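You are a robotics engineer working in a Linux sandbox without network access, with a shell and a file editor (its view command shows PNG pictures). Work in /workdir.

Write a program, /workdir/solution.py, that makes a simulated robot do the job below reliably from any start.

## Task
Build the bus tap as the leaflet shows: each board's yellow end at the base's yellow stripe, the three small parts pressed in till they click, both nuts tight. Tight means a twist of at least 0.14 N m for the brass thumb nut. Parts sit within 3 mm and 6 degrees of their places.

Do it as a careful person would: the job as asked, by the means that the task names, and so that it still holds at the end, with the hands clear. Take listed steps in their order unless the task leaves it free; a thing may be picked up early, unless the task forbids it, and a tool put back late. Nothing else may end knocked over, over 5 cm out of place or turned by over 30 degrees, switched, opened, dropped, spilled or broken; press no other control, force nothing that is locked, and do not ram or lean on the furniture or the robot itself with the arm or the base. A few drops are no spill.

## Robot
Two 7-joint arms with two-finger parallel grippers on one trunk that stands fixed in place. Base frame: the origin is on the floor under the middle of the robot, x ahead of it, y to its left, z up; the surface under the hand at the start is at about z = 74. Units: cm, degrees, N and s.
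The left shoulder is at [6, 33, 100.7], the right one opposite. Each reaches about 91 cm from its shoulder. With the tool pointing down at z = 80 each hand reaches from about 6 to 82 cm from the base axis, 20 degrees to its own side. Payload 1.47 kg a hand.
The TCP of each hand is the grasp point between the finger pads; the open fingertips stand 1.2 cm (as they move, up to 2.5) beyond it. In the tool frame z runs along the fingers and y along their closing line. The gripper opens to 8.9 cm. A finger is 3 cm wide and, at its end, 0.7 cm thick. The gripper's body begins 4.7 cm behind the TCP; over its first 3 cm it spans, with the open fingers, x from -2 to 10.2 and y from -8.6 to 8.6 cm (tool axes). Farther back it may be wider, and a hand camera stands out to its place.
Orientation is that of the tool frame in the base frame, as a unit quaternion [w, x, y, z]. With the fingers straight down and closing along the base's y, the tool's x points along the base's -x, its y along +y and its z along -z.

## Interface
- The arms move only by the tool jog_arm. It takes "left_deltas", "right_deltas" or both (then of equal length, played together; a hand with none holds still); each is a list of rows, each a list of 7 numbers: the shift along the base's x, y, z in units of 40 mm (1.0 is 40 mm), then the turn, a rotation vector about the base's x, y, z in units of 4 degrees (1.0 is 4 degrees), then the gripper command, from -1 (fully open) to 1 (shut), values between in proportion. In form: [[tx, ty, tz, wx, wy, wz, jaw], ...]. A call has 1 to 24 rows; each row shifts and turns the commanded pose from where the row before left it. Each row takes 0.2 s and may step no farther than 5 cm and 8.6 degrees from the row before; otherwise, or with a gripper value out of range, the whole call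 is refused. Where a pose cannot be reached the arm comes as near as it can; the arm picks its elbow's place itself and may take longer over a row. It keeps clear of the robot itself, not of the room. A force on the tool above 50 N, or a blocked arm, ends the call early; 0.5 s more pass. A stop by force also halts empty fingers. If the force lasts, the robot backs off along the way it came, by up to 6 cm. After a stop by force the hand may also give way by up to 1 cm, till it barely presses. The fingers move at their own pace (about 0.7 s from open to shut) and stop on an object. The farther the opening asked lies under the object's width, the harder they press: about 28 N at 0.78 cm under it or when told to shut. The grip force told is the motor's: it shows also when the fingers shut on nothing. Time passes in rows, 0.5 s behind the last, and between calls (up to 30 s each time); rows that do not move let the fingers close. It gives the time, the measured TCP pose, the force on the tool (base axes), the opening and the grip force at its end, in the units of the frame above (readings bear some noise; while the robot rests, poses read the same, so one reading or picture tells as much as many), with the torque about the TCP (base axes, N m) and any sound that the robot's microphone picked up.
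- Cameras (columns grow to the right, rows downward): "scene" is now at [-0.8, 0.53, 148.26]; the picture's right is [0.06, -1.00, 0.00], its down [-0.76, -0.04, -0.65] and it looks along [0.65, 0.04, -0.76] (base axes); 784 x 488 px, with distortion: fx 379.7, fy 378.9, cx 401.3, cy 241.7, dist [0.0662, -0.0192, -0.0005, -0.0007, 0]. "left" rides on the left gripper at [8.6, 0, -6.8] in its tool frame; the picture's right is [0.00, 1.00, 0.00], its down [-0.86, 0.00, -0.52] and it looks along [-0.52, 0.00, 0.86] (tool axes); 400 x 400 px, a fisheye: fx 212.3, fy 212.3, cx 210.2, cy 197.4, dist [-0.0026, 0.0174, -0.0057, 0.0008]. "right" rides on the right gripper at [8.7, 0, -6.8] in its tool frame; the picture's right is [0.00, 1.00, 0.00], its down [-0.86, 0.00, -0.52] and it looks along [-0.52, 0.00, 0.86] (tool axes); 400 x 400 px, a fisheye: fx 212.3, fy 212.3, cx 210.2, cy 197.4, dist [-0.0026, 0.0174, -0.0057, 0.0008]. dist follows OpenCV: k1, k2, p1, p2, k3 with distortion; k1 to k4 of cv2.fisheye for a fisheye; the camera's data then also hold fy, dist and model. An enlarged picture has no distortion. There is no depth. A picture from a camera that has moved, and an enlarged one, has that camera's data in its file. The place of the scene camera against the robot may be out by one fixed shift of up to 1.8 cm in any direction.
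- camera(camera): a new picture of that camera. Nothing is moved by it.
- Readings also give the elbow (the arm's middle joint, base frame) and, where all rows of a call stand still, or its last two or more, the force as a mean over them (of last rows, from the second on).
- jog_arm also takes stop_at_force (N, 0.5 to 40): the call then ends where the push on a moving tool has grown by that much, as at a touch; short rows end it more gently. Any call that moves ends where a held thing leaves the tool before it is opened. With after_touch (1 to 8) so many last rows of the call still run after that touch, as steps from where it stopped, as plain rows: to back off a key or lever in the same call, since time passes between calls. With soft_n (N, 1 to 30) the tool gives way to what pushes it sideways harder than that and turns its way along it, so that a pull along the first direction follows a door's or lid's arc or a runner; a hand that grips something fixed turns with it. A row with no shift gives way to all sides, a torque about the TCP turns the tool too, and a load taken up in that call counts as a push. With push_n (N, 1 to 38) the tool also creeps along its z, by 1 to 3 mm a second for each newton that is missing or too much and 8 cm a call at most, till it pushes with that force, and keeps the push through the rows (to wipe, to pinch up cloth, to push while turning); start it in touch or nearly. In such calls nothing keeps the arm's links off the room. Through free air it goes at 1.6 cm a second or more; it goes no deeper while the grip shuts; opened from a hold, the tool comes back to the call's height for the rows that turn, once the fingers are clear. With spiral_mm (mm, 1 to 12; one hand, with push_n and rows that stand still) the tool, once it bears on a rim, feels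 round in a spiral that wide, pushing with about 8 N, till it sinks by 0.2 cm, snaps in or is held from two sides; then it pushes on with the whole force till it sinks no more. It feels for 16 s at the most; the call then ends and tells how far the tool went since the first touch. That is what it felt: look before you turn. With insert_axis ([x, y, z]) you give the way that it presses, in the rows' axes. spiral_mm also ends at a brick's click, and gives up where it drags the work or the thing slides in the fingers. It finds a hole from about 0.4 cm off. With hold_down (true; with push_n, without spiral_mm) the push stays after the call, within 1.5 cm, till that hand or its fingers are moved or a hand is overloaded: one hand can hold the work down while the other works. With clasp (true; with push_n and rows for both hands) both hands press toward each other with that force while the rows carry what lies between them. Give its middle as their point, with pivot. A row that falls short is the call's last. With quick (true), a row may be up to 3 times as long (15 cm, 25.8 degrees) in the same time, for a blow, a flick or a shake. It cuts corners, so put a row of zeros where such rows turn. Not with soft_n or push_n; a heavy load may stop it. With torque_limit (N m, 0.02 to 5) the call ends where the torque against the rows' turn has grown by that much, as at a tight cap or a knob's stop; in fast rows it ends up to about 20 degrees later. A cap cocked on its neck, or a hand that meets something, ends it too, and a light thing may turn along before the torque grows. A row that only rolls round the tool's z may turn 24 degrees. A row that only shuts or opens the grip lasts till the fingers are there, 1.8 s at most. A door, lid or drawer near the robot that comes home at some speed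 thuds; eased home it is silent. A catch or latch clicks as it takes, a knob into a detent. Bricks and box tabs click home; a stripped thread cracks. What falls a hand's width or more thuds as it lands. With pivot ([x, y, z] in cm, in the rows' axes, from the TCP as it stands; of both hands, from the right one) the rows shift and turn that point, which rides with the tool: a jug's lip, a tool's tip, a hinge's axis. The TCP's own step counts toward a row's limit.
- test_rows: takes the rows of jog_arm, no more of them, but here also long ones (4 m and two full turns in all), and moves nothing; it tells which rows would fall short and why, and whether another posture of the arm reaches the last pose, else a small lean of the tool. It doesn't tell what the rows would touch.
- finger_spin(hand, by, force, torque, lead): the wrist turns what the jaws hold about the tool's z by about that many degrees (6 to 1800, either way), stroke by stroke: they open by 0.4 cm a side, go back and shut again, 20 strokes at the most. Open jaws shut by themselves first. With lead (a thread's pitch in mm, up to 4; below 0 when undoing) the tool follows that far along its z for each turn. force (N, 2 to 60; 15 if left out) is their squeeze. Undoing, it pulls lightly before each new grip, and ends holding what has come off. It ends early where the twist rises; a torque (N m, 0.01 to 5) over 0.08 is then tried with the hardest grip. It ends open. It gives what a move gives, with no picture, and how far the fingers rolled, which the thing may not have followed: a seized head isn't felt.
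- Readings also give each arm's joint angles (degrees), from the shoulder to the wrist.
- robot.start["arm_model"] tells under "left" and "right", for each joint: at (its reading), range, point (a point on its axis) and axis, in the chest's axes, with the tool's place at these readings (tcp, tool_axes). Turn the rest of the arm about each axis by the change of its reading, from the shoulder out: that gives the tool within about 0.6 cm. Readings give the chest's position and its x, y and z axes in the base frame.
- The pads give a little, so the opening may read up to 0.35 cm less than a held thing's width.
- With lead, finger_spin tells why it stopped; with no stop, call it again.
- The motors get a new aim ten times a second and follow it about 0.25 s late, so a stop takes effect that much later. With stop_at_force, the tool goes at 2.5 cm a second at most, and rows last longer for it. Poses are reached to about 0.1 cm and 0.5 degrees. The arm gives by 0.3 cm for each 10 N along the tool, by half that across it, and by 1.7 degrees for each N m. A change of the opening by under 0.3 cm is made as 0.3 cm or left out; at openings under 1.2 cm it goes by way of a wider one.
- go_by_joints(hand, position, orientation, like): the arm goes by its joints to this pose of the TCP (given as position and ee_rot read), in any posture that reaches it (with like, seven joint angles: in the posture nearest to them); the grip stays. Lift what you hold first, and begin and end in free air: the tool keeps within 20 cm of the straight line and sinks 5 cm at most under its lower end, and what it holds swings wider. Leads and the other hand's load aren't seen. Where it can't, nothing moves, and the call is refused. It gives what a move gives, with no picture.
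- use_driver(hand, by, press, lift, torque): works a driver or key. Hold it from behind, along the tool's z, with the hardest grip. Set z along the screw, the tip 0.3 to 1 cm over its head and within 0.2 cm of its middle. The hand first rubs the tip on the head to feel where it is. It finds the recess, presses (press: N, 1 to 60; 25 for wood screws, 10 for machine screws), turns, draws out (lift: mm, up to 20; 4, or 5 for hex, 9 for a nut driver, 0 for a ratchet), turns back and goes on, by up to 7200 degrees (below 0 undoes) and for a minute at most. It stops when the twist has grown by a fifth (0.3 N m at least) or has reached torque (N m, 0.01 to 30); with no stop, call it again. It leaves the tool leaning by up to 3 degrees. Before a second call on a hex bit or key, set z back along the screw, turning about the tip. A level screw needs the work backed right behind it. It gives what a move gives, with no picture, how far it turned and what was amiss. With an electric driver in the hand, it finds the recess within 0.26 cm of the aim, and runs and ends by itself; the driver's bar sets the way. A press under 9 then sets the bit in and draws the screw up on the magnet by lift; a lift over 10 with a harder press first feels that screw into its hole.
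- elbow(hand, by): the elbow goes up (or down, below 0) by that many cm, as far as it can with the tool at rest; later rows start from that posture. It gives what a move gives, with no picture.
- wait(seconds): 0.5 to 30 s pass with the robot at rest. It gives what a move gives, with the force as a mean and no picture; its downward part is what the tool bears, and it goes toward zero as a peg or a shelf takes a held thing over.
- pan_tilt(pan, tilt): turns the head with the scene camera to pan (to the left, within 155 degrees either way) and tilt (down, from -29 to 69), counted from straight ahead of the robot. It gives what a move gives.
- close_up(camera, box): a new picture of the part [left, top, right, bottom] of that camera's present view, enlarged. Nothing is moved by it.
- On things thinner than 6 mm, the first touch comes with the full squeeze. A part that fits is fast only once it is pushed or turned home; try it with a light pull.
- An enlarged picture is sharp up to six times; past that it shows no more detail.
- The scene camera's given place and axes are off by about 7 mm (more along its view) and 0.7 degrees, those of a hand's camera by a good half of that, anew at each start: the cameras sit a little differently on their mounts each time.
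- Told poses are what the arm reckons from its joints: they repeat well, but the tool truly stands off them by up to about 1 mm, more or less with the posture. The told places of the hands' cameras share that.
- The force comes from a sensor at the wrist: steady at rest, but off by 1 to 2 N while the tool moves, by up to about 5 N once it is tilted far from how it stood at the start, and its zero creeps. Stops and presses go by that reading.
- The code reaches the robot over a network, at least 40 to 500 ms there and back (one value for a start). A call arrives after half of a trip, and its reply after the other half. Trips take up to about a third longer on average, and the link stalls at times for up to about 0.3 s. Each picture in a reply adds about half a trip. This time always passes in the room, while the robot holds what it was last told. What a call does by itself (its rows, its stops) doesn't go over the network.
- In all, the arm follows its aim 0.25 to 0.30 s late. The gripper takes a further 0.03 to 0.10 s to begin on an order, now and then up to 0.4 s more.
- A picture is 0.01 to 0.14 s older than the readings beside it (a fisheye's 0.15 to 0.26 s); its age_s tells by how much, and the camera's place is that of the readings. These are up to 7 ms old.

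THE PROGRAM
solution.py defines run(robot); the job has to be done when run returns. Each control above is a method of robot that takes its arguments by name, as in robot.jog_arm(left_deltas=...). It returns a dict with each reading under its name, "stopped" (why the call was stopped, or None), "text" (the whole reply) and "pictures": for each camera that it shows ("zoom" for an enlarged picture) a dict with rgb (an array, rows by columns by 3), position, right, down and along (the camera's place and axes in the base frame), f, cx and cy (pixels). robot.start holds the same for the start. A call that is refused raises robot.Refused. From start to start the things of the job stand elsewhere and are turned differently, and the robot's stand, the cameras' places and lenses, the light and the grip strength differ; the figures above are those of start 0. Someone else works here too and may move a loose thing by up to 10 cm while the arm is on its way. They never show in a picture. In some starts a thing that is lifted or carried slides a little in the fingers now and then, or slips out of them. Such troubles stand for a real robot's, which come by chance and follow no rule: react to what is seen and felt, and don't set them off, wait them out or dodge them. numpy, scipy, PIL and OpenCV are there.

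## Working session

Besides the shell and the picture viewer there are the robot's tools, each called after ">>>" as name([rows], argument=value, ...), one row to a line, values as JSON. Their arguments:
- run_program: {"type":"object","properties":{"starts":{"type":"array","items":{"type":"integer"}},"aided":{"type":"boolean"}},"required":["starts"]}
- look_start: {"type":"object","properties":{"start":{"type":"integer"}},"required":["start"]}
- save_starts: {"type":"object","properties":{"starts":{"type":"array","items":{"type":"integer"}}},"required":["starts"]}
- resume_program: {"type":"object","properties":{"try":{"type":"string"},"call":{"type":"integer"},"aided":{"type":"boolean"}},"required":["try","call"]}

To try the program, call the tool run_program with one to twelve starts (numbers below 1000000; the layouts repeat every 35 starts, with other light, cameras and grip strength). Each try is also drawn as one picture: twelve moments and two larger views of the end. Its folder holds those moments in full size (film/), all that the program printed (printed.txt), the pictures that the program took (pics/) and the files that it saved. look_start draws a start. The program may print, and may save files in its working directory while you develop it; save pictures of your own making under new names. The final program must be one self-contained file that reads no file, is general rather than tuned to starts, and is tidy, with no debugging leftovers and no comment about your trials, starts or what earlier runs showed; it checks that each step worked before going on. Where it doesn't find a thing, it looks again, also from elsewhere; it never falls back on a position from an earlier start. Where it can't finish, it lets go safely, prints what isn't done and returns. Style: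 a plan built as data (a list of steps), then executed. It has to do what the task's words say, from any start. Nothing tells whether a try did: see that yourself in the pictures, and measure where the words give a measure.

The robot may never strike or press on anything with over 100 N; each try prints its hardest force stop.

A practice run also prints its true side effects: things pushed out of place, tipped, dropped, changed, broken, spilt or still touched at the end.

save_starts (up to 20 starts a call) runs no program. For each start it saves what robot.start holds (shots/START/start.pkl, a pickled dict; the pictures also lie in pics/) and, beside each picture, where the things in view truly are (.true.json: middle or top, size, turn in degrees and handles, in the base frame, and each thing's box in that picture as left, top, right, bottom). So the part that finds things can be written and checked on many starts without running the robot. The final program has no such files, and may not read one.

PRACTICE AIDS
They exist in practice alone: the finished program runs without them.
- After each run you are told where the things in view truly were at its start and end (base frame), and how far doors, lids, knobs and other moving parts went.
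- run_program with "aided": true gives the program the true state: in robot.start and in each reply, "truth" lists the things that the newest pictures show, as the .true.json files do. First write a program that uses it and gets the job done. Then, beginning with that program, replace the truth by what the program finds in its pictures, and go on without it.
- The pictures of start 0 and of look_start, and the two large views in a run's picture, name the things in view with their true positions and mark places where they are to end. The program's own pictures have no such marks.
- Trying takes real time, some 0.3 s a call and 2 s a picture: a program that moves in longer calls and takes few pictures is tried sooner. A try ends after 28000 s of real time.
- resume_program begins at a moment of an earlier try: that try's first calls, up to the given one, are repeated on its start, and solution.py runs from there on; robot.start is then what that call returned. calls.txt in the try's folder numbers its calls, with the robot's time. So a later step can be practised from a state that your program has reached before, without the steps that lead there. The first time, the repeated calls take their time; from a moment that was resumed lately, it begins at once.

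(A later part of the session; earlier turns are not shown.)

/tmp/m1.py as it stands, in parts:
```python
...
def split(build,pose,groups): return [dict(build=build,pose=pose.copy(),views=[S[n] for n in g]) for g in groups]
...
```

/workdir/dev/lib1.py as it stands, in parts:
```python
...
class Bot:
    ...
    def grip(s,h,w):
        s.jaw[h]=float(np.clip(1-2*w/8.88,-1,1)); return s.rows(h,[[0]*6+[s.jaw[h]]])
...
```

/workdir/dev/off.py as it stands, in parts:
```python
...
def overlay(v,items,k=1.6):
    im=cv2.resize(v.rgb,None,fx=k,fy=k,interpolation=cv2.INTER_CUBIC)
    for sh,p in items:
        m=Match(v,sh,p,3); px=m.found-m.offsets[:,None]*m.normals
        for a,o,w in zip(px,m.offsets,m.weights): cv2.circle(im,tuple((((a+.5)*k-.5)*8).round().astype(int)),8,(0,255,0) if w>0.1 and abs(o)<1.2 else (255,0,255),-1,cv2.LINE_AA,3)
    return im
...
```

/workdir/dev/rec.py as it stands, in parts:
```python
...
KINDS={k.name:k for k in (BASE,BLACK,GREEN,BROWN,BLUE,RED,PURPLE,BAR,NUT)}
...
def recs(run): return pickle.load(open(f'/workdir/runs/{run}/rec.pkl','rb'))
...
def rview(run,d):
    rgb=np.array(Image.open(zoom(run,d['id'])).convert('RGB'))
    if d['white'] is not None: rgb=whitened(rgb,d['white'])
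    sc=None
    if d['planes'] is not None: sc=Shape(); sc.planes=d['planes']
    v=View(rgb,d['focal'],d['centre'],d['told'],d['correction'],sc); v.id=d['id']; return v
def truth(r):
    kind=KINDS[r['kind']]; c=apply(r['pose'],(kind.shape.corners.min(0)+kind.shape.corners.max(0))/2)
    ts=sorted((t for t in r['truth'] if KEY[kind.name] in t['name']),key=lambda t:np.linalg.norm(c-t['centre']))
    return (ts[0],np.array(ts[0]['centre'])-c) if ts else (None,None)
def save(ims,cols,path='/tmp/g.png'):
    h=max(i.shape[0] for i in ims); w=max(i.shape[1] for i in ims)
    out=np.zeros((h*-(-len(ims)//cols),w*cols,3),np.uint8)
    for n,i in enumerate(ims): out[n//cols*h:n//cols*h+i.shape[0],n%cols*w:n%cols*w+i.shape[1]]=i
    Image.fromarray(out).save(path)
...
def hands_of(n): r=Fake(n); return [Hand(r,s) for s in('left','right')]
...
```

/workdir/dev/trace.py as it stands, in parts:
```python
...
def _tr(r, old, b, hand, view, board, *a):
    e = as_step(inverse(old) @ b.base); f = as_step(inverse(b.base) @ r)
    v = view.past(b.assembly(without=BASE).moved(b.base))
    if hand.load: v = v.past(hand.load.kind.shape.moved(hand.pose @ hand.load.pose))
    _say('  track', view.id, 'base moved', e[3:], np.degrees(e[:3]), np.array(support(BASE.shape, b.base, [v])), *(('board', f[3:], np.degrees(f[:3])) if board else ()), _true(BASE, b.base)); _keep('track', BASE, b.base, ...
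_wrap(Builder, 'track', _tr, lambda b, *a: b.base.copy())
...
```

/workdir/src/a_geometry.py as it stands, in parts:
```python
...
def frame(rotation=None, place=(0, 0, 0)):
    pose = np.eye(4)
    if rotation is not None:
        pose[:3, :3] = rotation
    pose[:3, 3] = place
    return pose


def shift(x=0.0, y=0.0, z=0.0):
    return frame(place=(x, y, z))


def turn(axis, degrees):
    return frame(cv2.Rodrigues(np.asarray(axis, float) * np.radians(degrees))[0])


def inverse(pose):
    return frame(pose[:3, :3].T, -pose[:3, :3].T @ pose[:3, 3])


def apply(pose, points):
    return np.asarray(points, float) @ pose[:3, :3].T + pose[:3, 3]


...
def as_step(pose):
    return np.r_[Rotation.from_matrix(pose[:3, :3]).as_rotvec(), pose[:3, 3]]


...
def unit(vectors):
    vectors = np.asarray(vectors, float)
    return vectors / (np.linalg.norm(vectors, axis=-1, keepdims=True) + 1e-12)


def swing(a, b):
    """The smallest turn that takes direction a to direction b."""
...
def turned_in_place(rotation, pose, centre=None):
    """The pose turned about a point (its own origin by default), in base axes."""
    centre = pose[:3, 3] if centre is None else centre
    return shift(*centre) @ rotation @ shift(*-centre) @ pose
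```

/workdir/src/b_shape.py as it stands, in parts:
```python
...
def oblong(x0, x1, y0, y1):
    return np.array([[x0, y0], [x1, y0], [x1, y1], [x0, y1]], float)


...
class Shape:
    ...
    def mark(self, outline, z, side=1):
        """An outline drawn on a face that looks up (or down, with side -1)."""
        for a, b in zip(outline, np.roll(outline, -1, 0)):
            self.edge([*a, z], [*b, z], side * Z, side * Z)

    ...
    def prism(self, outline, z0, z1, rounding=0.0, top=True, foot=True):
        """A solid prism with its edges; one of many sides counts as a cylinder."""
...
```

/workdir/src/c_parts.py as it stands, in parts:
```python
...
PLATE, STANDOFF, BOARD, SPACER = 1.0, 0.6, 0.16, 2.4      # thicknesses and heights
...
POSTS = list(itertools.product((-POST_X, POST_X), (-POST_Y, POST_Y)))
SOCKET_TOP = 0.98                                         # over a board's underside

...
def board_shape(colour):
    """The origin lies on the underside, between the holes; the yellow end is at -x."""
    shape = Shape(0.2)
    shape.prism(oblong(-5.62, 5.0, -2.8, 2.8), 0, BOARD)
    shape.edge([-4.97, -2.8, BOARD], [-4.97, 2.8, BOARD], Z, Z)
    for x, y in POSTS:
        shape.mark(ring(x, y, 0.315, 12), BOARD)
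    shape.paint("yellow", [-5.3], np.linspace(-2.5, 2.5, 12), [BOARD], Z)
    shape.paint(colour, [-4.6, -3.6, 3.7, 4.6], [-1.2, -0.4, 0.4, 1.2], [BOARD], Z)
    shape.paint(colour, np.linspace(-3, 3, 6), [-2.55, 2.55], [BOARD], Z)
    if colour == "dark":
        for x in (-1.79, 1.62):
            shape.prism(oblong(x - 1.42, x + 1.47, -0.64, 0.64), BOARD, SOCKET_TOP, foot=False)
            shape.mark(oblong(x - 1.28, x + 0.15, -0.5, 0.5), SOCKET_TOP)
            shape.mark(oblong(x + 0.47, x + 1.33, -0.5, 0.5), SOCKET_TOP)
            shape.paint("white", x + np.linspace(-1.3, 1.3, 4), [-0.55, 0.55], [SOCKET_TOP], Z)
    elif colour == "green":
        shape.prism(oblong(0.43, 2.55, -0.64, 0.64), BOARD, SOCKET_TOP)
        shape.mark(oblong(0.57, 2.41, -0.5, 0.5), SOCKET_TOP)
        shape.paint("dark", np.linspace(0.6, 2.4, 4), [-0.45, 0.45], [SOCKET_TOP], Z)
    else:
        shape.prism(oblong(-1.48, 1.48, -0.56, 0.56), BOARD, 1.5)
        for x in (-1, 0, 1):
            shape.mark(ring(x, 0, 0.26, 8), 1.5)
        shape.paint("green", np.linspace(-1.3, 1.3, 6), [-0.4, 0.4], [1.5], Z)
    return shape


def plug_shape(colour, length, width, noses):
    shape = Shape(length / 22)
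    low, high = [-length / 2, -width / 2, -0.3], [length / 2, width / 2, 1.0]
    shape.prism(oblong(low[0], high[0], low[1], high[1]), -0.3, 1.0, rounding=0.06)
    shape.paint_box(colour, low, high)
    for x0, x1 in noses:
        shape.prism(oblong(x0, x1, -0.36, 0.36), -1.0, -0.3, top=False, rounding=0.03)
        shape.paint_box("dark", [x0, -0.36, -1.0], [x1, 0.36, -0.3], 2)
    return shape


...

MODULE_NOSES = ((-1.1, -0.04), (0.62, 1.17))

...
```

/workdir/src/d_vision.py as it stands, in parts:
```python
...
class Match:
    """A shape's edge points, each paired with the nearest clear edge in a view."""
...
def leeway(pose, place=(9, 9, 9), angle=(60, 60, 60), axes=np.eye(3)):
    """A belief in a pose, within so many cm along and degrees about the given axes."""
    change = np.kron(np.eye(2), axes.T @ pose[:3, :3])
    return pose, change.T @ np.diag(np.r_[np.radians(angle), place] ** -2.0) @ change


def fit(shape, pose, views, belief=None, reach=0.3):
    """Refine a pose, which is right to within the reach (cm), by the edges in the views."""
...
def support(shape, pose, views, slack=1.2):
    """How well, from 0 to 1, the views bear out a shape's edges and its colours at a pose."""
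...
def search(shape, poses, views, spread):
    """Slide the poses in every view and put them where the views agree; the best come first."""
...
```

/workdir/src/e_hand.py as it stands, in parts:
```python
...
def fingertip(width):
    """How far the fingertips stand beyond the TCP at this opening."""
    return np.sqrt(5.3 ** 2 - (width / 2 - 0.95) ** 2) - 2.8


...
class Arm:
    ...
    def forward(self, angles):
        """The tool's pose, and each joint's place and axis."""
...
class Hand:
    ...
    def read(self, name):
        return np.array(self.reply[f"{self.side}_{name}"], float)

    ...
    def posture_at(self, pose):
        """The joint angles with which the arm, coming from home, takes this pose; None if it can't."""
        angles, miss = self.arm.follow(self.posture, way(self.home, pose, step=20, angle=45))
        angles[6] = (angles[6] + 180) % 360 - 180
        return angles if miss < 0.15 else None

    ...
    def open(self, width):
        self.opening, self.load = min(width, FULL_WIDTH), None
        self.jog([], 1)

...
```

```bash
cd /workdir; sed -n '118,126p;138,146p;157,158p;172,206p;229,242p' runs/025_start25/log.txt | grep -v "stop_at_force': 4.0}.*[0-9] *$" | cut -c1-175 | sed 's/jog_arm //; s/  */ /g; s/{.push_n.: /p/; s/base moved//; s/ r[0-9]*\]/]/; s/yaw.*tilt.//'
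```

```text
[179 t362] load 179 moved [ 0.02 -0. 0.03] [-0.2 -0.3 -0. ] [0.75 0.64] TRUE d[-0. 0.02 -0.02] 
[179 t362] track 179  [-0.01 -0.02 -0.02] [ 0.01 0. -0.11] [0.98 0.95] TRUE d[ 0.08 -0.06 0.05] 
[182 t366] lined up: off [ 0.09 0. -0.02] [ 0.17 0.25 -0.41] [ 60. 22. -42. 114. 19. 51. -83.]
[183 t368] left p5} [54.56, 14.29, 84.31] F [0.3, -0.1, -0.4] T [-0.02, -0.06, 0.01] w 5.11 
[183 t368] off [ 0.08 -0.02 5.17] [-0.2 0.2 0.4]
[184 t371] left {'stop_at_force': 3} [54.61, 14.3, 79.17] F [0.1, -0.1, 1.4] T [-0.01, -0.09, 0.0] w 5.11 
[188 t376] track 188  [-0.01 0.01 -0.01] [-0.02 0.05 0.14] [0.96 1. ] TRUE d[ 0.07 -0.07 0.05] 
[189 t376] merit is_seated 189 0.85 [0.85 0.84] [-4.29 -0.03 2.02]/[-0.3 0.9 0.1] TRUE d[ 0.08 -0.05 -0.01] 
[189 t376] seated True
[211 t415] load 211 moved [ 0.01 -0.04 0.01] [0. 0.9 0.2] [0.71 0.71] TRUE d[0.03 0.04 0.12] 
[211 t415] track 211  [-0.03 -0.03 -0.03] [ 0.07 0.05 -0.03] [0.95 1. ] TRUE d[0.13 0.1 0.21] 
[214 t419] lined up: off [-0.02 0.01 -0.04] [-0.08 -0.01 -0.34] [ 64. 41. -34. 84. 24. 63. -66.]
[215 t421] right p5} [54.59, 5.7, 83.79] F [-0.1, 0.0, -0.2] T [0.0, -0.03, 0.0] w 5.15 
[215 t421] off [-0.08 -0. 4.93] [ 0. -0.1 0.3]
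[216 t424] right {'stop_at_force': 3} [54.55, 5.67, 78.94] F [-0.1, 0.3, 0.1] T [-0.01, -0.02, 0.0] w 5.15 
[220 t429] track 220  [ 0.02 0.01 -0.01] [ 0. 0.04 -0.03] [0.94 0.9 ] TRUE d[0.12 0.12 0.22] 
[221 t429] merit is_seated 221 0.83 [0.83 0.81] [ 4.32 -0.04 2. ]/[-0. -1.5 0.2] TRUE d[0.1 0.04 0.18] 
[221 t429] seated True
[239 t465] left {} [54.73, 19.04, 87.68] F [-0.5, -0.6, -0.1] T [0.07, -0.07, -0.01] w 0.0 stopped in row 11 (left hand): the held thing left the tool; the c
[239 t465] !! line_up the green board slipped out of the fingers
[260 t501] load 260 moved [-0.02 -0.06 0.1 ] [ 0.2 -0.8 0.1] [0.8 0.98] TRUE d[0.08 0.01 0.13] 
[260 t501] track 260  [0.02 0.02 0.01] [-0. 0.02 0.3 ] [0.77 0.85] TRUE d[-0.15 0.08 0.19] 
[262 t503] load 262 moved [-0.04 -0.04 0.01] [0. 0.1 0.1] [0.86 0.98] TRUE d[0.11 0.01 0.13] 
[262 t503] track 262  [ 0.01 -0.02 0.01] [-0. 0.02 0.02] [0.77 0.85] TRUE d[-0.14 0.09 0.18] 
[265 t507] lined up: off [-0.1 0.03 0.02] [ 0.14 -0.03 0.12] [ 86. 54. -76. 103. 55. 71. 85.]
[266 t509] left p5} [54.91, 8.45, 84.98] F [-1.0, -0.3, 3.4] T [-0.01, -0.04, 0.13] w 1.3 
[266 t509] off [-0.08 0.02 3.84] [ 0. 0.3 -0.3]
[267 t512] left p6} [54.9, 8.47, 84.95] F [-0.8, 0.2, 5.0] T [-0.18, -0.08, 0.07] w 1.3 
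[267 t512] off [-0.1 0.01 3.81] [ 0.3 0.5 -0.3]
[270 t515] track 270  [-0.02 0.02 0.01] [ 0. 0.02 -0.17] [0.72 0.86] TRUE d[-0.16 0.07 0.17] 
[272 t518] load 272 moved [-0.01 0.04 -0.01] [-0.1 -0.1 0.2] [0.81 0.98] TRUE d[0.12 0.07 0.16] 
[272 t518] track 272  [0.01 0.02 0.01] [-0. 0.01 0.17] [0.77 0.85] TRUE d[-0.18 0.08 0.16] 
[275 t522] lined up: off [-0.02 -0. -0.05] [-0.09 -0.03 0.09] [ 85. 53. -75. 103. 54. 70. 86.]
[276 t524] left p5} [54.91, 8.39, 84.95] F [0.3, -0.2, 3.1] T [0.0, -0.04, 0.03] w 1.22 
[276 t524] off [-0.01 0.01 3.8 ] [ 0.1 0.2 -0.3]
[277 t527] left p6} [54.9, 8.43, 84.9] F [-3.8, 1.7, 5.8] T [-0.12, -0.1, -0.01] w 1.22 
[277 t527] off [-0.05 -0. 3.75] [ 1. 0.7 -0.4]
[280 t529] track 280  [-0.03 -0.01 0.01] [ 0. 0.02 -0.24] [0.72 0.86] TRUE d[-0.07 0.06 0.14] 
[282 t532] load 282 moved [-0.01 0.02 -0.02] [-0.1 -0.2 0.1] [0.82 0.98] TRUE d[0.06 0.01 0.14] 
[282 t532] track 282  [-0.04 -0.17 0.02] [ 0.01 0.03 -1.71] [1. 0.83] TRUE d[0.11 0.02 0.13] 
[284 t534] load 284 moved [ 0.02 -0.02 0.02] [ 0.1 0. -0.1] [0.83 0.98] TRUE d[0.09 0.06 0.14] 
[284 t534] track 284  [-0.02 -0.04 0.01] [-0. 0.01 -0.04] [1. 0.87] TRUE d[0.14 0. 0.12] 
[287 t538] lined up: off [-0.03 0.04 -0.02] [ 0.04 0.51 -0.09] [ 85. 52. -74. 104. 52. 70. 84.]
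[288 t540] left p5} [54.66, 8.42, 84.02] F [-0.4, -2.4, 0.7] T [-0.13, 0.0, 0.04] w 1.22 
[288 t540] off [0.02 0.03 2.84] [-0. -0.1 0.1]
[289 t542] left {'stop_at_force': 3} [54.63, 8.43, 81.3] F [0.2, -1.1, -0.6] T [-0.08, 0.02, 0.04] w 1.22 stopped in row 8 (left hand): the force on the tool
[290 t545] left p6} [54.71, 8.43, 81.14] F [-1.8, 0.1, 6.9] T [-0.07, 0.11, 0.05] w 1.22 
[290 t545] off [ 0.02 0.09 -0.04] [-0.1 -0. -0.1]
[294 t550] track 294  [0. 0.01 0.01] [0.1 0.12 0.19] [0.94 0.87] TRUE d[0.14 0.01 0.11] 
[295 t550] merit is_seated 295 0.90 [0.91 0.89] [-0. 0.06 3.11]/[-0.1 -0.7 0.5] TRUE d[ 0.09 -0. 0.07] 
[295 t550] seated True
[339 t653] load 339 moved [-0.28 -0.03 0.34] [ 0. -1.6 -0.4] [0.76 1. ] TRUE d[0.06 0.31 0.4 ] 
[339 t653] track 339  [ 0.07 0.02 -0.06] [-0. 0.03 0.1 ] [0.99 1. ] board [-0.1 0.07 -0.04] [-0. -0. -0.06] TRUE d[0.17 0.17 0.24] yaw-90.0 til
[342 t657] lined up: off [ 0.05 -0. 0.08] [ 0.24 0.03 -0.39] [ 56. 42. -21. 83. 19. 58. -61.]
[343 t659] right p5} [54.71, 8.64, 82.46] F [-2.7, -1.4, 5.7] T [-0.07, 0.02, -0.01] w 1.33 
[343 t659] off [-0.04 0.05 0.34] [-0.1 0.2 0.4]
[344 t662] right p24} [54.65, 8.51, 81.82] F [-2.0, -2.0, 22.7] T [-0.14, 0.03, -0.01] w 1.3 snap 
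[344 t662] off [ 0.09 -0.01 -0.3 ] [-0.8 0.7 -0.1]
[345 t665] right p1} [54.47, 8.34, 81.83] F [2.3, 0.8, 1.7] T [-0.04, -0.07, 0.0] w 1.3 
[345 t665] off [ 0.26 -0.19 -0.29] [-0.3 0.8 -0.1]
[349 t669] track 349  [-0.06 -0.09 -0.02] [-0.04 -0.05 -0.21] [0.94 0.85] board [ 0.11 -0.06 -0.02] [ 0.01 -0.02 -0.04] TRUE d[0.16 0.01 0.25] yaw-90.0 til
[350 t669] merit is_seated 350 0.99 [0.99 1. ] [ 1.51 -0.05 4.36]/[0.7 0.6 0.2] TRUE d[0.08 0.13 0.26] 
[350 t669] seated True
[351 t675] end
```

```bash
cd /workdir; cat > /tmp/a.py <<'E'
exec(open('/workdir/dev/rec.py').read())
rng=np.random.default_rng(0)
def belief(p,reach): return leeway(p,(reach,reach,0.003),(0.02,0.02,3))
def single(p,v): return fit(BASE.shape,p,[v],belief(p,.6),.6)
def multi(p,v):
    best=fit(BASE.shape,p,[v],belief(p,.6),.3)
    s=support(BASE.shape,best,[v])[0]
    if s>0.95: return best
    starts=[p@shift(x,y)@turn(Z,a) for x in np.linspace(-.6,.6,7) for y in np.linspace(-.6,.6,7) for a in (-4,-2,0,2,4)]
    starts.sort(key=lambda q:-support(BASE.shape,q,[v],3)[0])
    return max([best]+[fit(BASE.shape,q,[v],belief(q,.6),.2) for q in starts[:4]],key=lambda q:support(BASE.shape,q,[v])[0])
def multi2(p,v):
    starts=[p]+[q for _,q in search(BASE.shape,[p@turn(Z,a) for a in np.arange(-6,7,1.5)],[v],1.0)[:3]]
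    return max([fit(BASE.shape,q,[v],belief(q,.6),r) for q in starts for r in(.2,.5)],key=lambda q:support(BASE.shape,q,[v])[0])
res=[];ims=[]
for run in ('025_start25','025_start17','025_start0'):
    for r in [r for r in recs(run) if r['what']=='track'][::2]:
        v=rview(run,r['views'][0]); row=[]
        ps=[r['pose']@shift(*rng.uniform(-.4,.4,2))@turn(Z,rng.uniform(-3,3)) for _ in range(3)]
        for f in(single,multi2):
            t0=time.time(); out=[f(p,v) for p in ps]; row.append([support(BASE.shape,o,[v])[0] for o in out]+[(time.time()-t0)/3])
        print(run[4:],r['call'],f"{support(BASE.shape,r['pose'],[v])[0]:.2f}",*np.array(row).round(2),len(Match(v,BASE.shape,r['pose'],3).points))
for c in (258,260,282):
    r=[r for r in recs('025_start25') if r['what']=='track' and r['call']==c][0]
    ims.append(overlay(rview('025_start25',r['views'][0]),[(BASE.shape,r['pose'])],1.3))
save(ims,3)
E
time python3 /tmp/a.py
```

```text
start25 50 0.89 [0.89 0.45 0.89 0.03] [0.89 0.89 0.89 0.19] 224
start25 61 0.89 [0.89 0.89 0.89 0.03] [0.89 0.89 0.89 0.2 ] 306
start25 85 0.89 [0.55 0.79 0.89 0.02] [0.89 0.78 0.89 0.19] 99
start25 143 0.89 [0.89 0.89 0.89 0.03] [0.89 0.89 0.89 0.24] 241
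start25 147 0.81 [0.36 0.81 0.82 0.02] [0.82 0.82 0.81 0.24] 214
start25 177 0.96 [0.96 0.96 0.96 0.03] [0.96 0.96 0.96 0.25] 373
start25 188 0.96 [0.95 0.95 0.95 0.03] [0.96 0.96 0.96 0.25] 350
start25 211 0.95 [0.95 0.95 0.95 0.02] [0.96 0.96 0.96 0.2 ] 174
start25 258 0.69 [0.96 0.96 0.88 0.03] [0.96 0.96 0.96 0.28] 135
start25 262 0.77 [0.77 0.99 0.9  0.03] [0.98 0.99 0.99 0.27] 131
start25 272 0.77 [0.77 0.77 1.   0.03] [1.   1.   1.   0.31] 131
start25 282 1.00 [0.92 0.76 1.   0.02] [1.   1.   1.   0.29] 132
start25 294 0.94 [0.94 0.93 0.93 0.03] [0.94 0.93 0.94 0.32] 299
start25 339 0.99 [0.99 1.   1.   0.02] [0.99 1.   1.   0.24] 68
start17 48 0.92 [0.46 0.92 0.92 0.03] [0.92 0.92 0.92 0.21] 230
start17 52 0.92 [0.92 0.59 0.92 0.02] [0.92 0.92 0.92 0.21] 194
start17 56 0.93 [0.93 0.93 0.93 0.02] [0.93 0.93 0.93 0.18] 180
start17 95 0.92 [0.92 0.55 0.92 0.02] [0.92 0.92 0.92 0.2 ] 181
start17 106 0.91 [0.91 0.91 0.91 0.02] [0.91 0.91 0.91 0.22] 364
start17 152 0.81 [0.81 0.36 0.37 0.02] [0.81 0.81 0.81 0.2 ] 192
start17 164 0.88 [0.88 0.88 0.88 0.02] [0.88 0.88 0.88 0.24] 398
start17 191 0.78 [0.78 0.72 0.73 0.02] [0.77 0.71 0.71 0.21] 104
start17 202 0.75 [0.46 0.72 0.69 0.02] [0.67 0.75 0.75 0.2 ] 102
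start17 213 0.80 [0.65 0.78 0.72 0.02] [0.64 0.79 0.79 0.19] 103
start17 251 0.74 [0.62 0.33 0.78 0.02] [0.74 0.74 0.76 0.19] 103
start17 262 0.92 [0.92 0.92 0.92 0.03] [0.92 0.92 0.92 0.24] 375
start17 266 0.84 [0.84 0.85 0.85 0.02] [0.84 0.85 0.85 0.18] 99
start17 277 0.80 [0.72 0.32 0.81 0.02] [0.79 0.79 0.81 0.2 ] 89
start0 46 0.93 [0.69 0.55 0.93 0.02] [0.94 0.93 0.93 0.22] 247
start0 56 0.93 [0.93 0.93 0.93 0.03] [0.93 0.93 0.93 0.18] 263
start0 67 0.90 [0.45 0.89 0.89 0.02] [0.9  0.9  0.9  0.21] 370
start0 131 0.82 [0.67 0.67 0.83 0.02] [0.67 0.67 0.82 0.2 ] 118
start0 143 0.93 [0.93 0.93 0.93 0.02] [0.93 0.93 0.93 0.22] 362
start0 167 0.82 [0.58 0.43 0.82 0.02] [0.82 0.56 0.82 0.21] 119
start0 179 0.91 [0.91 0.91 0.91 0.03] [0.91 0.91 0.91 0.23] 432
real	0m28.219s
user	0m27.449s
sys	0m0.305s
```

View /tmp/g.png

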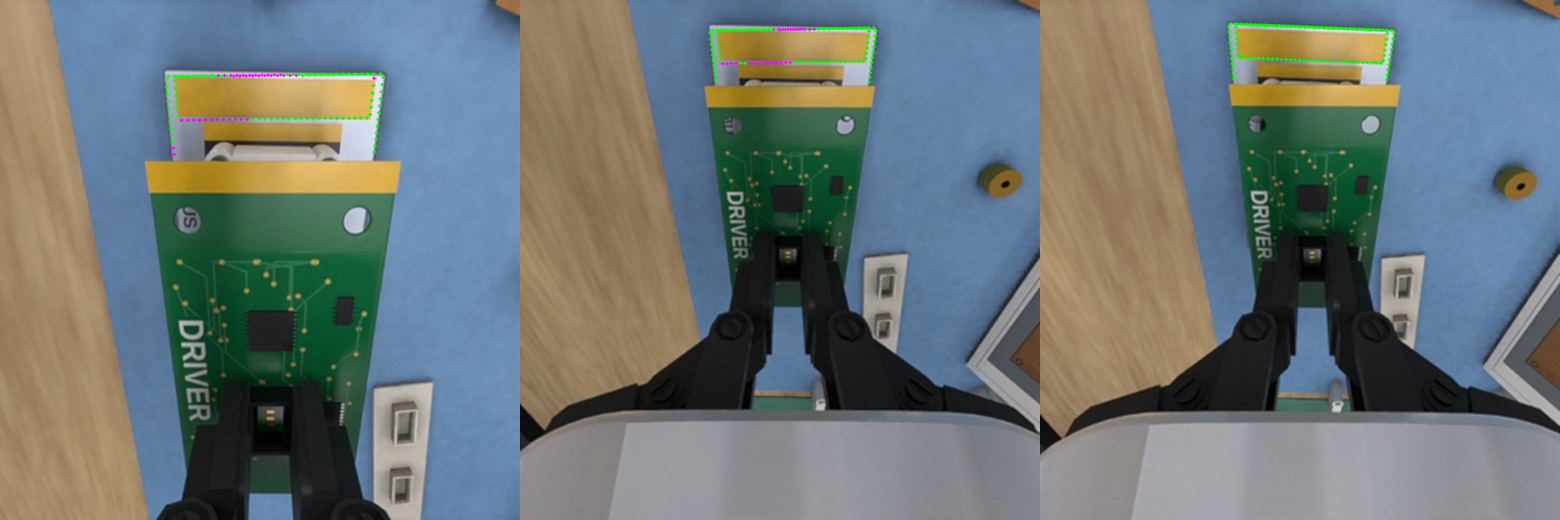

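```bash
cd /workdir; cat > /tmp/a.py <<'E'
exec(open('/workdir/dev/rec.py').read())
import re
for s in (0,1,17,25):
    hs=dict(zip(('left','right'),hands_of(s))); side=None; seen=set()
    for l in open(f'runs/025_start{s}/log.txt'):
        m=re.search(r'plan (\w+)',l)
        if m and m.group(1) in hs: side=m.group(1)
        if 'picked' in l or 'lined up' in l:
            a=np.array(l[l.rindex('[')+1:l.rindex(']')].split(),float); h=hs[side]
            pose=h.arm.forward(a)[0]; key=tuple(pose[:3,3].round(0))
            if key in seen: continue
            seen.add(key); p=h.posture_at(pose)
            if p is None or abs(((p-a+180)%360-180)[6])>7 or abs(a[6])>150: print(s,side,pose[:3,3].round(0),a,None if p is None else p.round())
E
python3 /tmp/a.py
```

```text
0 left [66. 35. 81.] [ -22.   38.   25.   94.  -19.   52. -164.] [ 32.  44. -42.  93.  34.  57. 164.]
0 right [ 40. -14.  80.] [ 68.   5. -38. 145.   6.  31.  73.] [ 127.  -27. -101.  142.  -43.   40.  108.]
0 right [55.  8. 80.] [  46.   45.   -9.   79.    9.   58. -130.] [  58.   48.  -27.   78.   24.   61. -138.]
1 left [57. 25. 81.] [ 66.  43. -64. 113.  47.  56. -24.] [ 34.  24. -26. 116.  14.  44.  -3.]
1 left [55. -1. 86.] [ 73.  39. -48.  95.  32.  60. -75.] [ 50.  30. -19.  96.  11.  55. -62.]
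1 right [ 57. -13.  80.] [ 70.  44. -57. 107.  45.  54.  -6.] [ 38.  28. -19. 110.  12.  43.  15.]
1 right [54.  1. 81.] [ 67.  40. -39.  98.  33.  52. -75.] [ 53.  35. -21.  99.  18.  48. -66.]
1 right [ 36. -39.  80.] [  3. -11. -16. 161.  -7.  30.  39.] [ 66. -67. -83. 154. -73.  73.  85.]
1 right [54.  0. 80.] [ 33.  34.   3.  98.  -4.  50. -52.] [ 51.  35. -19.  98.  12.  51. -62.]
1 right [ 52. -14.  80.] [ 65.  27. -44. 121.  28.  42. -41.] [ 41.  21. -19. 122.  11.  38. -29.]
1 right [54.  3. 86.] [ 64.  37. -34.  90.  21.  61. -65.] [ 50.  33. -16.  91.   8.  59. -57.]
1 right [53.  4. 86.] [ 63.  37. -32.  89.  20.  62. -64.] [ 50.  34. -15.  90.   8.  60. -57.]
1 left [54.  4. 85.] [ 41.  24. -11. 105.   8.  51. 116.] [ 71.  32. -46. 104.  30.  56. 102.]
17 left [60. 25. 81.] [ 62.  48. -64. 106.  50.  60. -25.] [ 36.  29. -30. 109.  19.  47.  -6.]
17 left [54. -8. 86.] [  86.   87. -101.   80.   90.  100.  175.] [  63.   40.  -30.   85.   22.   60. -163.]
17 right [39.  9. 80.] [ 31.  28.  23. 112. -18.  44. 155.] [ 87.  32. -37. 112.  24.  45. 126.]
17 right [53. -8. 86.] [ -2.  22.  33. 112. -17.  49.  50.] [ 33.  19.  -5. 112.   1.  47.  38.]
17 right [ 65. -29.  80.] [ 41.  62. -58.  75.  42.  81. -45.] [ 29.  51. -34.  77.  21.  73. -35.]
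17 right [ 42. -24.  80.] [104.  56. -90. 143.  68.  64.  11.] [104. -43. -92. 144. -59.  53. 101.]
17 right [56. -8. 81.] [ 81.  59. -72. 101.  61.  71.   0.] [ 37.  29. -11. 105.   9.  48.  30.]
17 right [52. -8. 81.] [ 86.  46. -66. 112.  52.  57.   5.] [ 36.  23.  -7. 116.   5.  41.  35.]
17 right [52. -8. 80.] [ 86.  46. -65. 113.  51.  56.   5.] [ 35.  23.  -6. 117.   3.  40.  36.]
17 right [52. -7. 80.] [ 86.  45. -64. 113.  50.  55.   6.] [ 35.  23.  -6. 116.   3.  40.  37.]
17 right [ 43. -24.  80.] [ 30.   1. -16. 148.  -2.  31.  61.] [105. -41. -92. 143. -58.  53. 101.]
25 left [55. 33. 81.] [ -6.  17.   6. 124.  -2.  39.  11.] [ 29.  19. -30. 124.  16.  40.  -2.]
25 left [55. 10. 85.] [  3.  22.  24. 110. -11.  50. -58.] [ 49.  22. -27. 110.  13.  50. -75.]
25 right [ 62. -15.  80.] [ 72.  48. -59. 110.  57.  40. -21.] [ 50.  32. -32. 113.  24.  27.  -1.]
25 right [55. 12. 81.] [ 78.  69. -67.  69.  62.  77. 105.] [ 63.  53. -33.  72.  29.  63. 117.]
25 left [ 43. -25.  80.] [ 78.  59. -18.  63. -22.  63. -76.] [ 63.  58.   8.  61. -45.  70. -67.]
25 left [36. 21. 80.] [ 74. -14. -55. 158. -23.  32.  85.] [ 99. -42. -82. 154. -59.  51. 111.]
25 left [55.  8. 81.] [ 154.  -47. -118.  107.  -48.   57.  -33.] [ 51.  29. -27. 110.  20.  46. -77.]
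25 left [47. 12. 80.] [ 74.  22. -47. 128.  25.  40. -18.] [ 35.  15.  -8. 129.   3.  37.  -2.]
25 right [54.  6. 86.] [ 64.  41. -34.  84.  24.  63. -66.] [ 51.  37. -16.  85.  11.  60. -59.]
25 left [55. 41. 81.] [ 129.  -25. -137.  121.  -25.   43.   17.] [ 28.  23. -39. 121.  22.  42. -16.]
25 left [55. 24. 81.] [ 78.  58. -79. 116.  63.  68. 108.] [ 57.  28. -49. 120.  28.  46. 129.]
25 left [55.  8. 85.] [ 86.  54. -76. 103.  55.  71.  85.] [ 69.  31. -48. 106.  27.  55. 101.]
25 left [54.  9. 85.] [ 85.  52. -74. 104.  52.  70.  84.] [ 70.  32. -50. 106.  28.  57.  98.]
25 right [ 49. -15.  80.] [ 59.  17. -36. 130.  16.  37. -32.] [ 38.  14. -15. 130.   6.  36. -25.]
```

```bash
cd /workdir; cp -r src /tmp/src_025; python3 - <<'E'
import re
def sub(f,a,b,n=1):
    s=open(f).read(); assert s.count(a)>=1,(f,a); open(f,'w').write(s.replace(a,b) if n==0 else s.replace(a,b,n))
sub('src/c_parts.py','''        for x in (-1.79, 1.62):
            shape.prism(oblong(x - 1.42, x + 1.47, -0.64, 0.64), BOARD, SOCKET_TOP, foot=False)
            shape.mark(oblong(x - 1.28, x + 0.15, -0.5, 0.5), SOCKET_TOP)
            shape.mark(oblong(x + 0.47, x + 1.33, -0.5, 0.5), SOCKET_TOP)
''','''        for x in (-MODULE_X, MODULE_X):
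            shape.prism(oblong(x - 1.505, x + 1.385, -0.64, 0.64), BOARD, SOCKET_TOP, foot=False)
            shape.mark(oblong(x - 1.365, x + 0.065, -0.5, 0.5), SOCKET_TOP)
            shape.mark(oblong(x + 0.385, x + 1.245, -0.5, 0.5), SOCKET_TOP)
''')
sub('src/c_parts.py','''SOCKET_TOP = 0.98  ''','''MODULE_X, PURPLE_X = 1.7, 1.5                             # the sockets' places along their boards
SOCKET_TOP = 0.98  ''')
sub('src/c_parts.py','-0.3, 1.0, rounding=0.06)','-0.3, 1.0, rounding=0.08)')
sub('src/c_parts.py','MODULE_NOSES = ((-1.1, -0.04), (0.62, 1.17))','MODULE_NOSES = ((-1.16, -0.1), (0.56, 1.11))')
open('src/d_vision.py','a').write('''def held_pose(kind, view, tool, expected, pivot):
    """The pose of a part between the pads, where it may have slid down or turned; None if it isn't there.

    One view shows well in which direction it lies but not how far off, so that follows from the grip.
    """
    def fitted(start, pitch):
        pose = fit(kind.shape, start, [view], leeway(start, (0.2, 0.05, 0.2), (0.3, pitch, 0.7), tool[:3, :3]), 0.2)
        return support(kind.shape, pose, [view])[0], pose

    score, seen = fitted(expected, 0.5)
    slips = [fitted(shift(z=-drop) @ turned_in_place(turn(tool[:3, 1], angle), expected, pivot), 5)
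             for drop in (-0.3, 0, 0.3, 0.6) for angle in (-14, -7, 0, 7, 14)]
    score, seen = max([(score + 0.15, seen), *slips], key=lambda result: result[0])
    if kind.round:
        seen = turned_in_place(swing(expected[:3, 2], seen[:3, 2]), frame(expected[:3, :3], seen[:3, 3]))
    towards = turned_in_place(frame(seen[:3, :3] @ expected[:3, :3].T), expected, pivot)[:3, 3] - view.eye
    ray = unit(seen[:3, 3] - view.eye)
    slid = 2 * max(0, np.linalg.norm(np.cross(towards, ray)) - 0.1)
    weighted = ray / [0.06 ** 2, 0.06 ** 2, 0.06 ** 2 + slid ** 2]
    return frame(seen[:3, :3], view.eye + ray * (weighted @ towards) / (weighted @ ray)) if score > 0.55 else None


''')
E
cat > /tmp/a.py <<'E'
exec(open('/workdir/dev/rec.py').read())
rng=np.random.default_rng(0)
for run in ('025_start0','025_start1','025_start17','025_start25'):
    R=recs(run); first=False
    for i,r in enumerate(R):
        if r['what']=='pick': first=True
        if r['what']=='load' and first:
            first=False; k=KINDS[r['kind']]; v=rview(run,r['views'][0]); tool=r['tool']; old=tool@r['old']
            pivot=apply(tool,(fingertip(r['width'])-.4)*Z); t0=time.time()
            p=held_pose(k,v,tool,old,pivot); dt=time.time()-t0
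            tr=R[i+1] if R[i+1]['what']=='track' else None; bd=truth(tr)[1] if tr else np.zeros(3)
            def rel(p): return 'None' if p is None else ((truth(dict(r,pose=p))[1]-bd)@tool[:3,:3]).round(2)
            wrong=shift(z=0.45)@turned_in_place(turn(tool[:3,1],5),old,pivot); q=held_pose(k,v,tool,wrong,pivot)
            print(run[9:],r['call'],k.name[:6],'*' if tr else ' ','old',rel(old),'new',rel(p),np.degrees(as_step(inverse(tool)@p@inverse(old)@tool)[:3]).round(1),'slipped',rel(q),np.degrees(as_step(inverse(tool)@q@inverse(old)@tool)[1]).round(1))
print(dt)
E
python3 /tmp/a.py | sed 's/  */ /g'
```

```text
0 48 black * old [0.02 0.08 0.08] new [ 0. -0.01 0.06] [-0.1 -0.1 0.3] slipped [-0.03 -0.01 0.09] -0.2
0 107 blue m old [-0.07 -0.02 -0.07] new [-0.12 0.02 -0.12] [0. 0.1 0.1] slipped [-0.51 0.03 0.13] 5.0
0 131 blue m * old [-0.23 -0.09 0.13] new [-0.17 -0.07 0.17] [-0. -2.2 -0.3] slipped [-0.28 -0.06 0.28] -2.0
0 167 red mo * old [0.01 0.13 0.06] new [-0.01 -0.02 -0.02] [ 0. -0.3 0.2] slipped [-0.03 0.07 -0.09] 1.9
1 49 black * old [ 0.18 -0.05 0.07] new [ 0.11 -0.02 0.01] [-0.2 0. 0.2] slipped [ 0.14 -0.02 -0.02] 0.0
1 83 blue m * old [-0.2 0.03 -0.01] new [-0.13 -0.04 0.04] [ 0.1 -2.4 -0.4] slipped [-0.27 -0.04 0.18] -2.2
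1 144 blue m * old [-0.08 0.11 0.01] new [-0.05 0.05 0.03] [ 0. 0.1 -0.2] slipped [-0.14 0.05 0.07] -2.1
1 181 red mo * old [-0.01 -0.14 0.09] new [-0.01 -0.07 0.08] [ 0. -0.3 -0.1] slipped [-0.06 -0.07 0.15] -0.9
1 218 spacer * old [ 0.04 -0.02 0.09] new [ 0.01 -0.02 0.06] [-0.1 0. 0. ] slipped [ 0.01 -0.07 0.07] 2.0
1 276 spacer * old [-0. -0.02 0.07] new [ 0.04 -0. 0.11] [-0.1 0.5 0.1] slipped [-0.04 -0. 0.18] 2.0
17 50 black * old [-0.07 -0.02 0.05] new [-0.07 -0.02 0.05] [-0. -0.1 -0.3] slipped [-0.12 -0.02 0.11] -0.2
17 95 black * old [ 0.13 -0.06 0.13] new [0.08 0. 0.01] [-0.2 -0.8 -0.2] slipped [0.08 0. 0. ] -1.1
17 129 blue m old [ 0.06 0.03 -0.18] new [ 0.09 0.03 -0.15] [ 0. -1. -0.4] slipped [ 0.03 0.04 -0.07] -2.1
17 152 blue m * old [ 0.02 -0.07 0. ] new [ 0.01 -0.04 -0.01] [-0. 0.1 -0.2] slipped [-0.02 -0.04 -0.15] 4.3
17 191 red mo * old [ 0.02 -0.09 -0.03] new [ 0.06 -0.07 0.01] [-0.1 -0.2 0.3] slipped [-0.05 -0.07 0.13] -1.4
17 251 red mo * old [ 0.01 -0.02 0.05] new [-0.01 0.05 0.03] [ 0. 0.1 -0.3] slipped [-0.05 0.05 0.07] -3.4
25 52 black * old [0.03 0.04 0.16] new [-0.02 0.03 0.12] [-0.1 -0.3 0.3] slipped [-0.02 0.03 0.12] -0.4
25 85 blue m * old [ 0.06 0.08 -0.09] new [ 0.07 0.02 -0.08] [-0. -0.3 -0. ] slipped [ 0.01 0.02 -0.01] -1.0
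25 122 red mo old [ 0.17 0.02 -0.21] new [ 0.05 0.03 -0.28] [-0.1 1. 0.4] slipped [-0.24 -0.03 0.02] 5.0
25 145 red mo * old [-0.12 0.01 0.44] new [-0.15 -0.03 0.19] [-0. -0.2 0.1] slipped [-0.17 -0.03 0.22] -1.6
25 179 spacer * old [-0.06 0.08 0.1 ] new [-0.09 0.06 0.07] [-0.1 0.1 -0. ] slipped [-0.11 0.05 0.09] 0.6
25 211 spacer * old [-0.06 -0.14 0.1 ] new [-0.06 -0.1 0.09] [0. 0.3 0.1] slipped [-0.08 -0.05 0.11] 2.6
25 260 green * old [-0.08 0.17 0.16] new [-0.13 0.24 0.11] [ 0. -0.5 0.2] slipped [-0.15 0.24 0.14] -0.9
25 319 purple old [-0.04 0.02 -0.05] new [ 0.04 -0.03 0. ] [ 0. -2.6 0.3] slipped [ 0.12 -0.03 -0.08] -2.5
25 339 purple * old [-0.14 -0.14 0.18] new [-0.17 -0.11 0.15] [ 0. -0.3 -0.3] slipped [-0.2 -0.1 0.18] -1.7
0.12350630760192871
```

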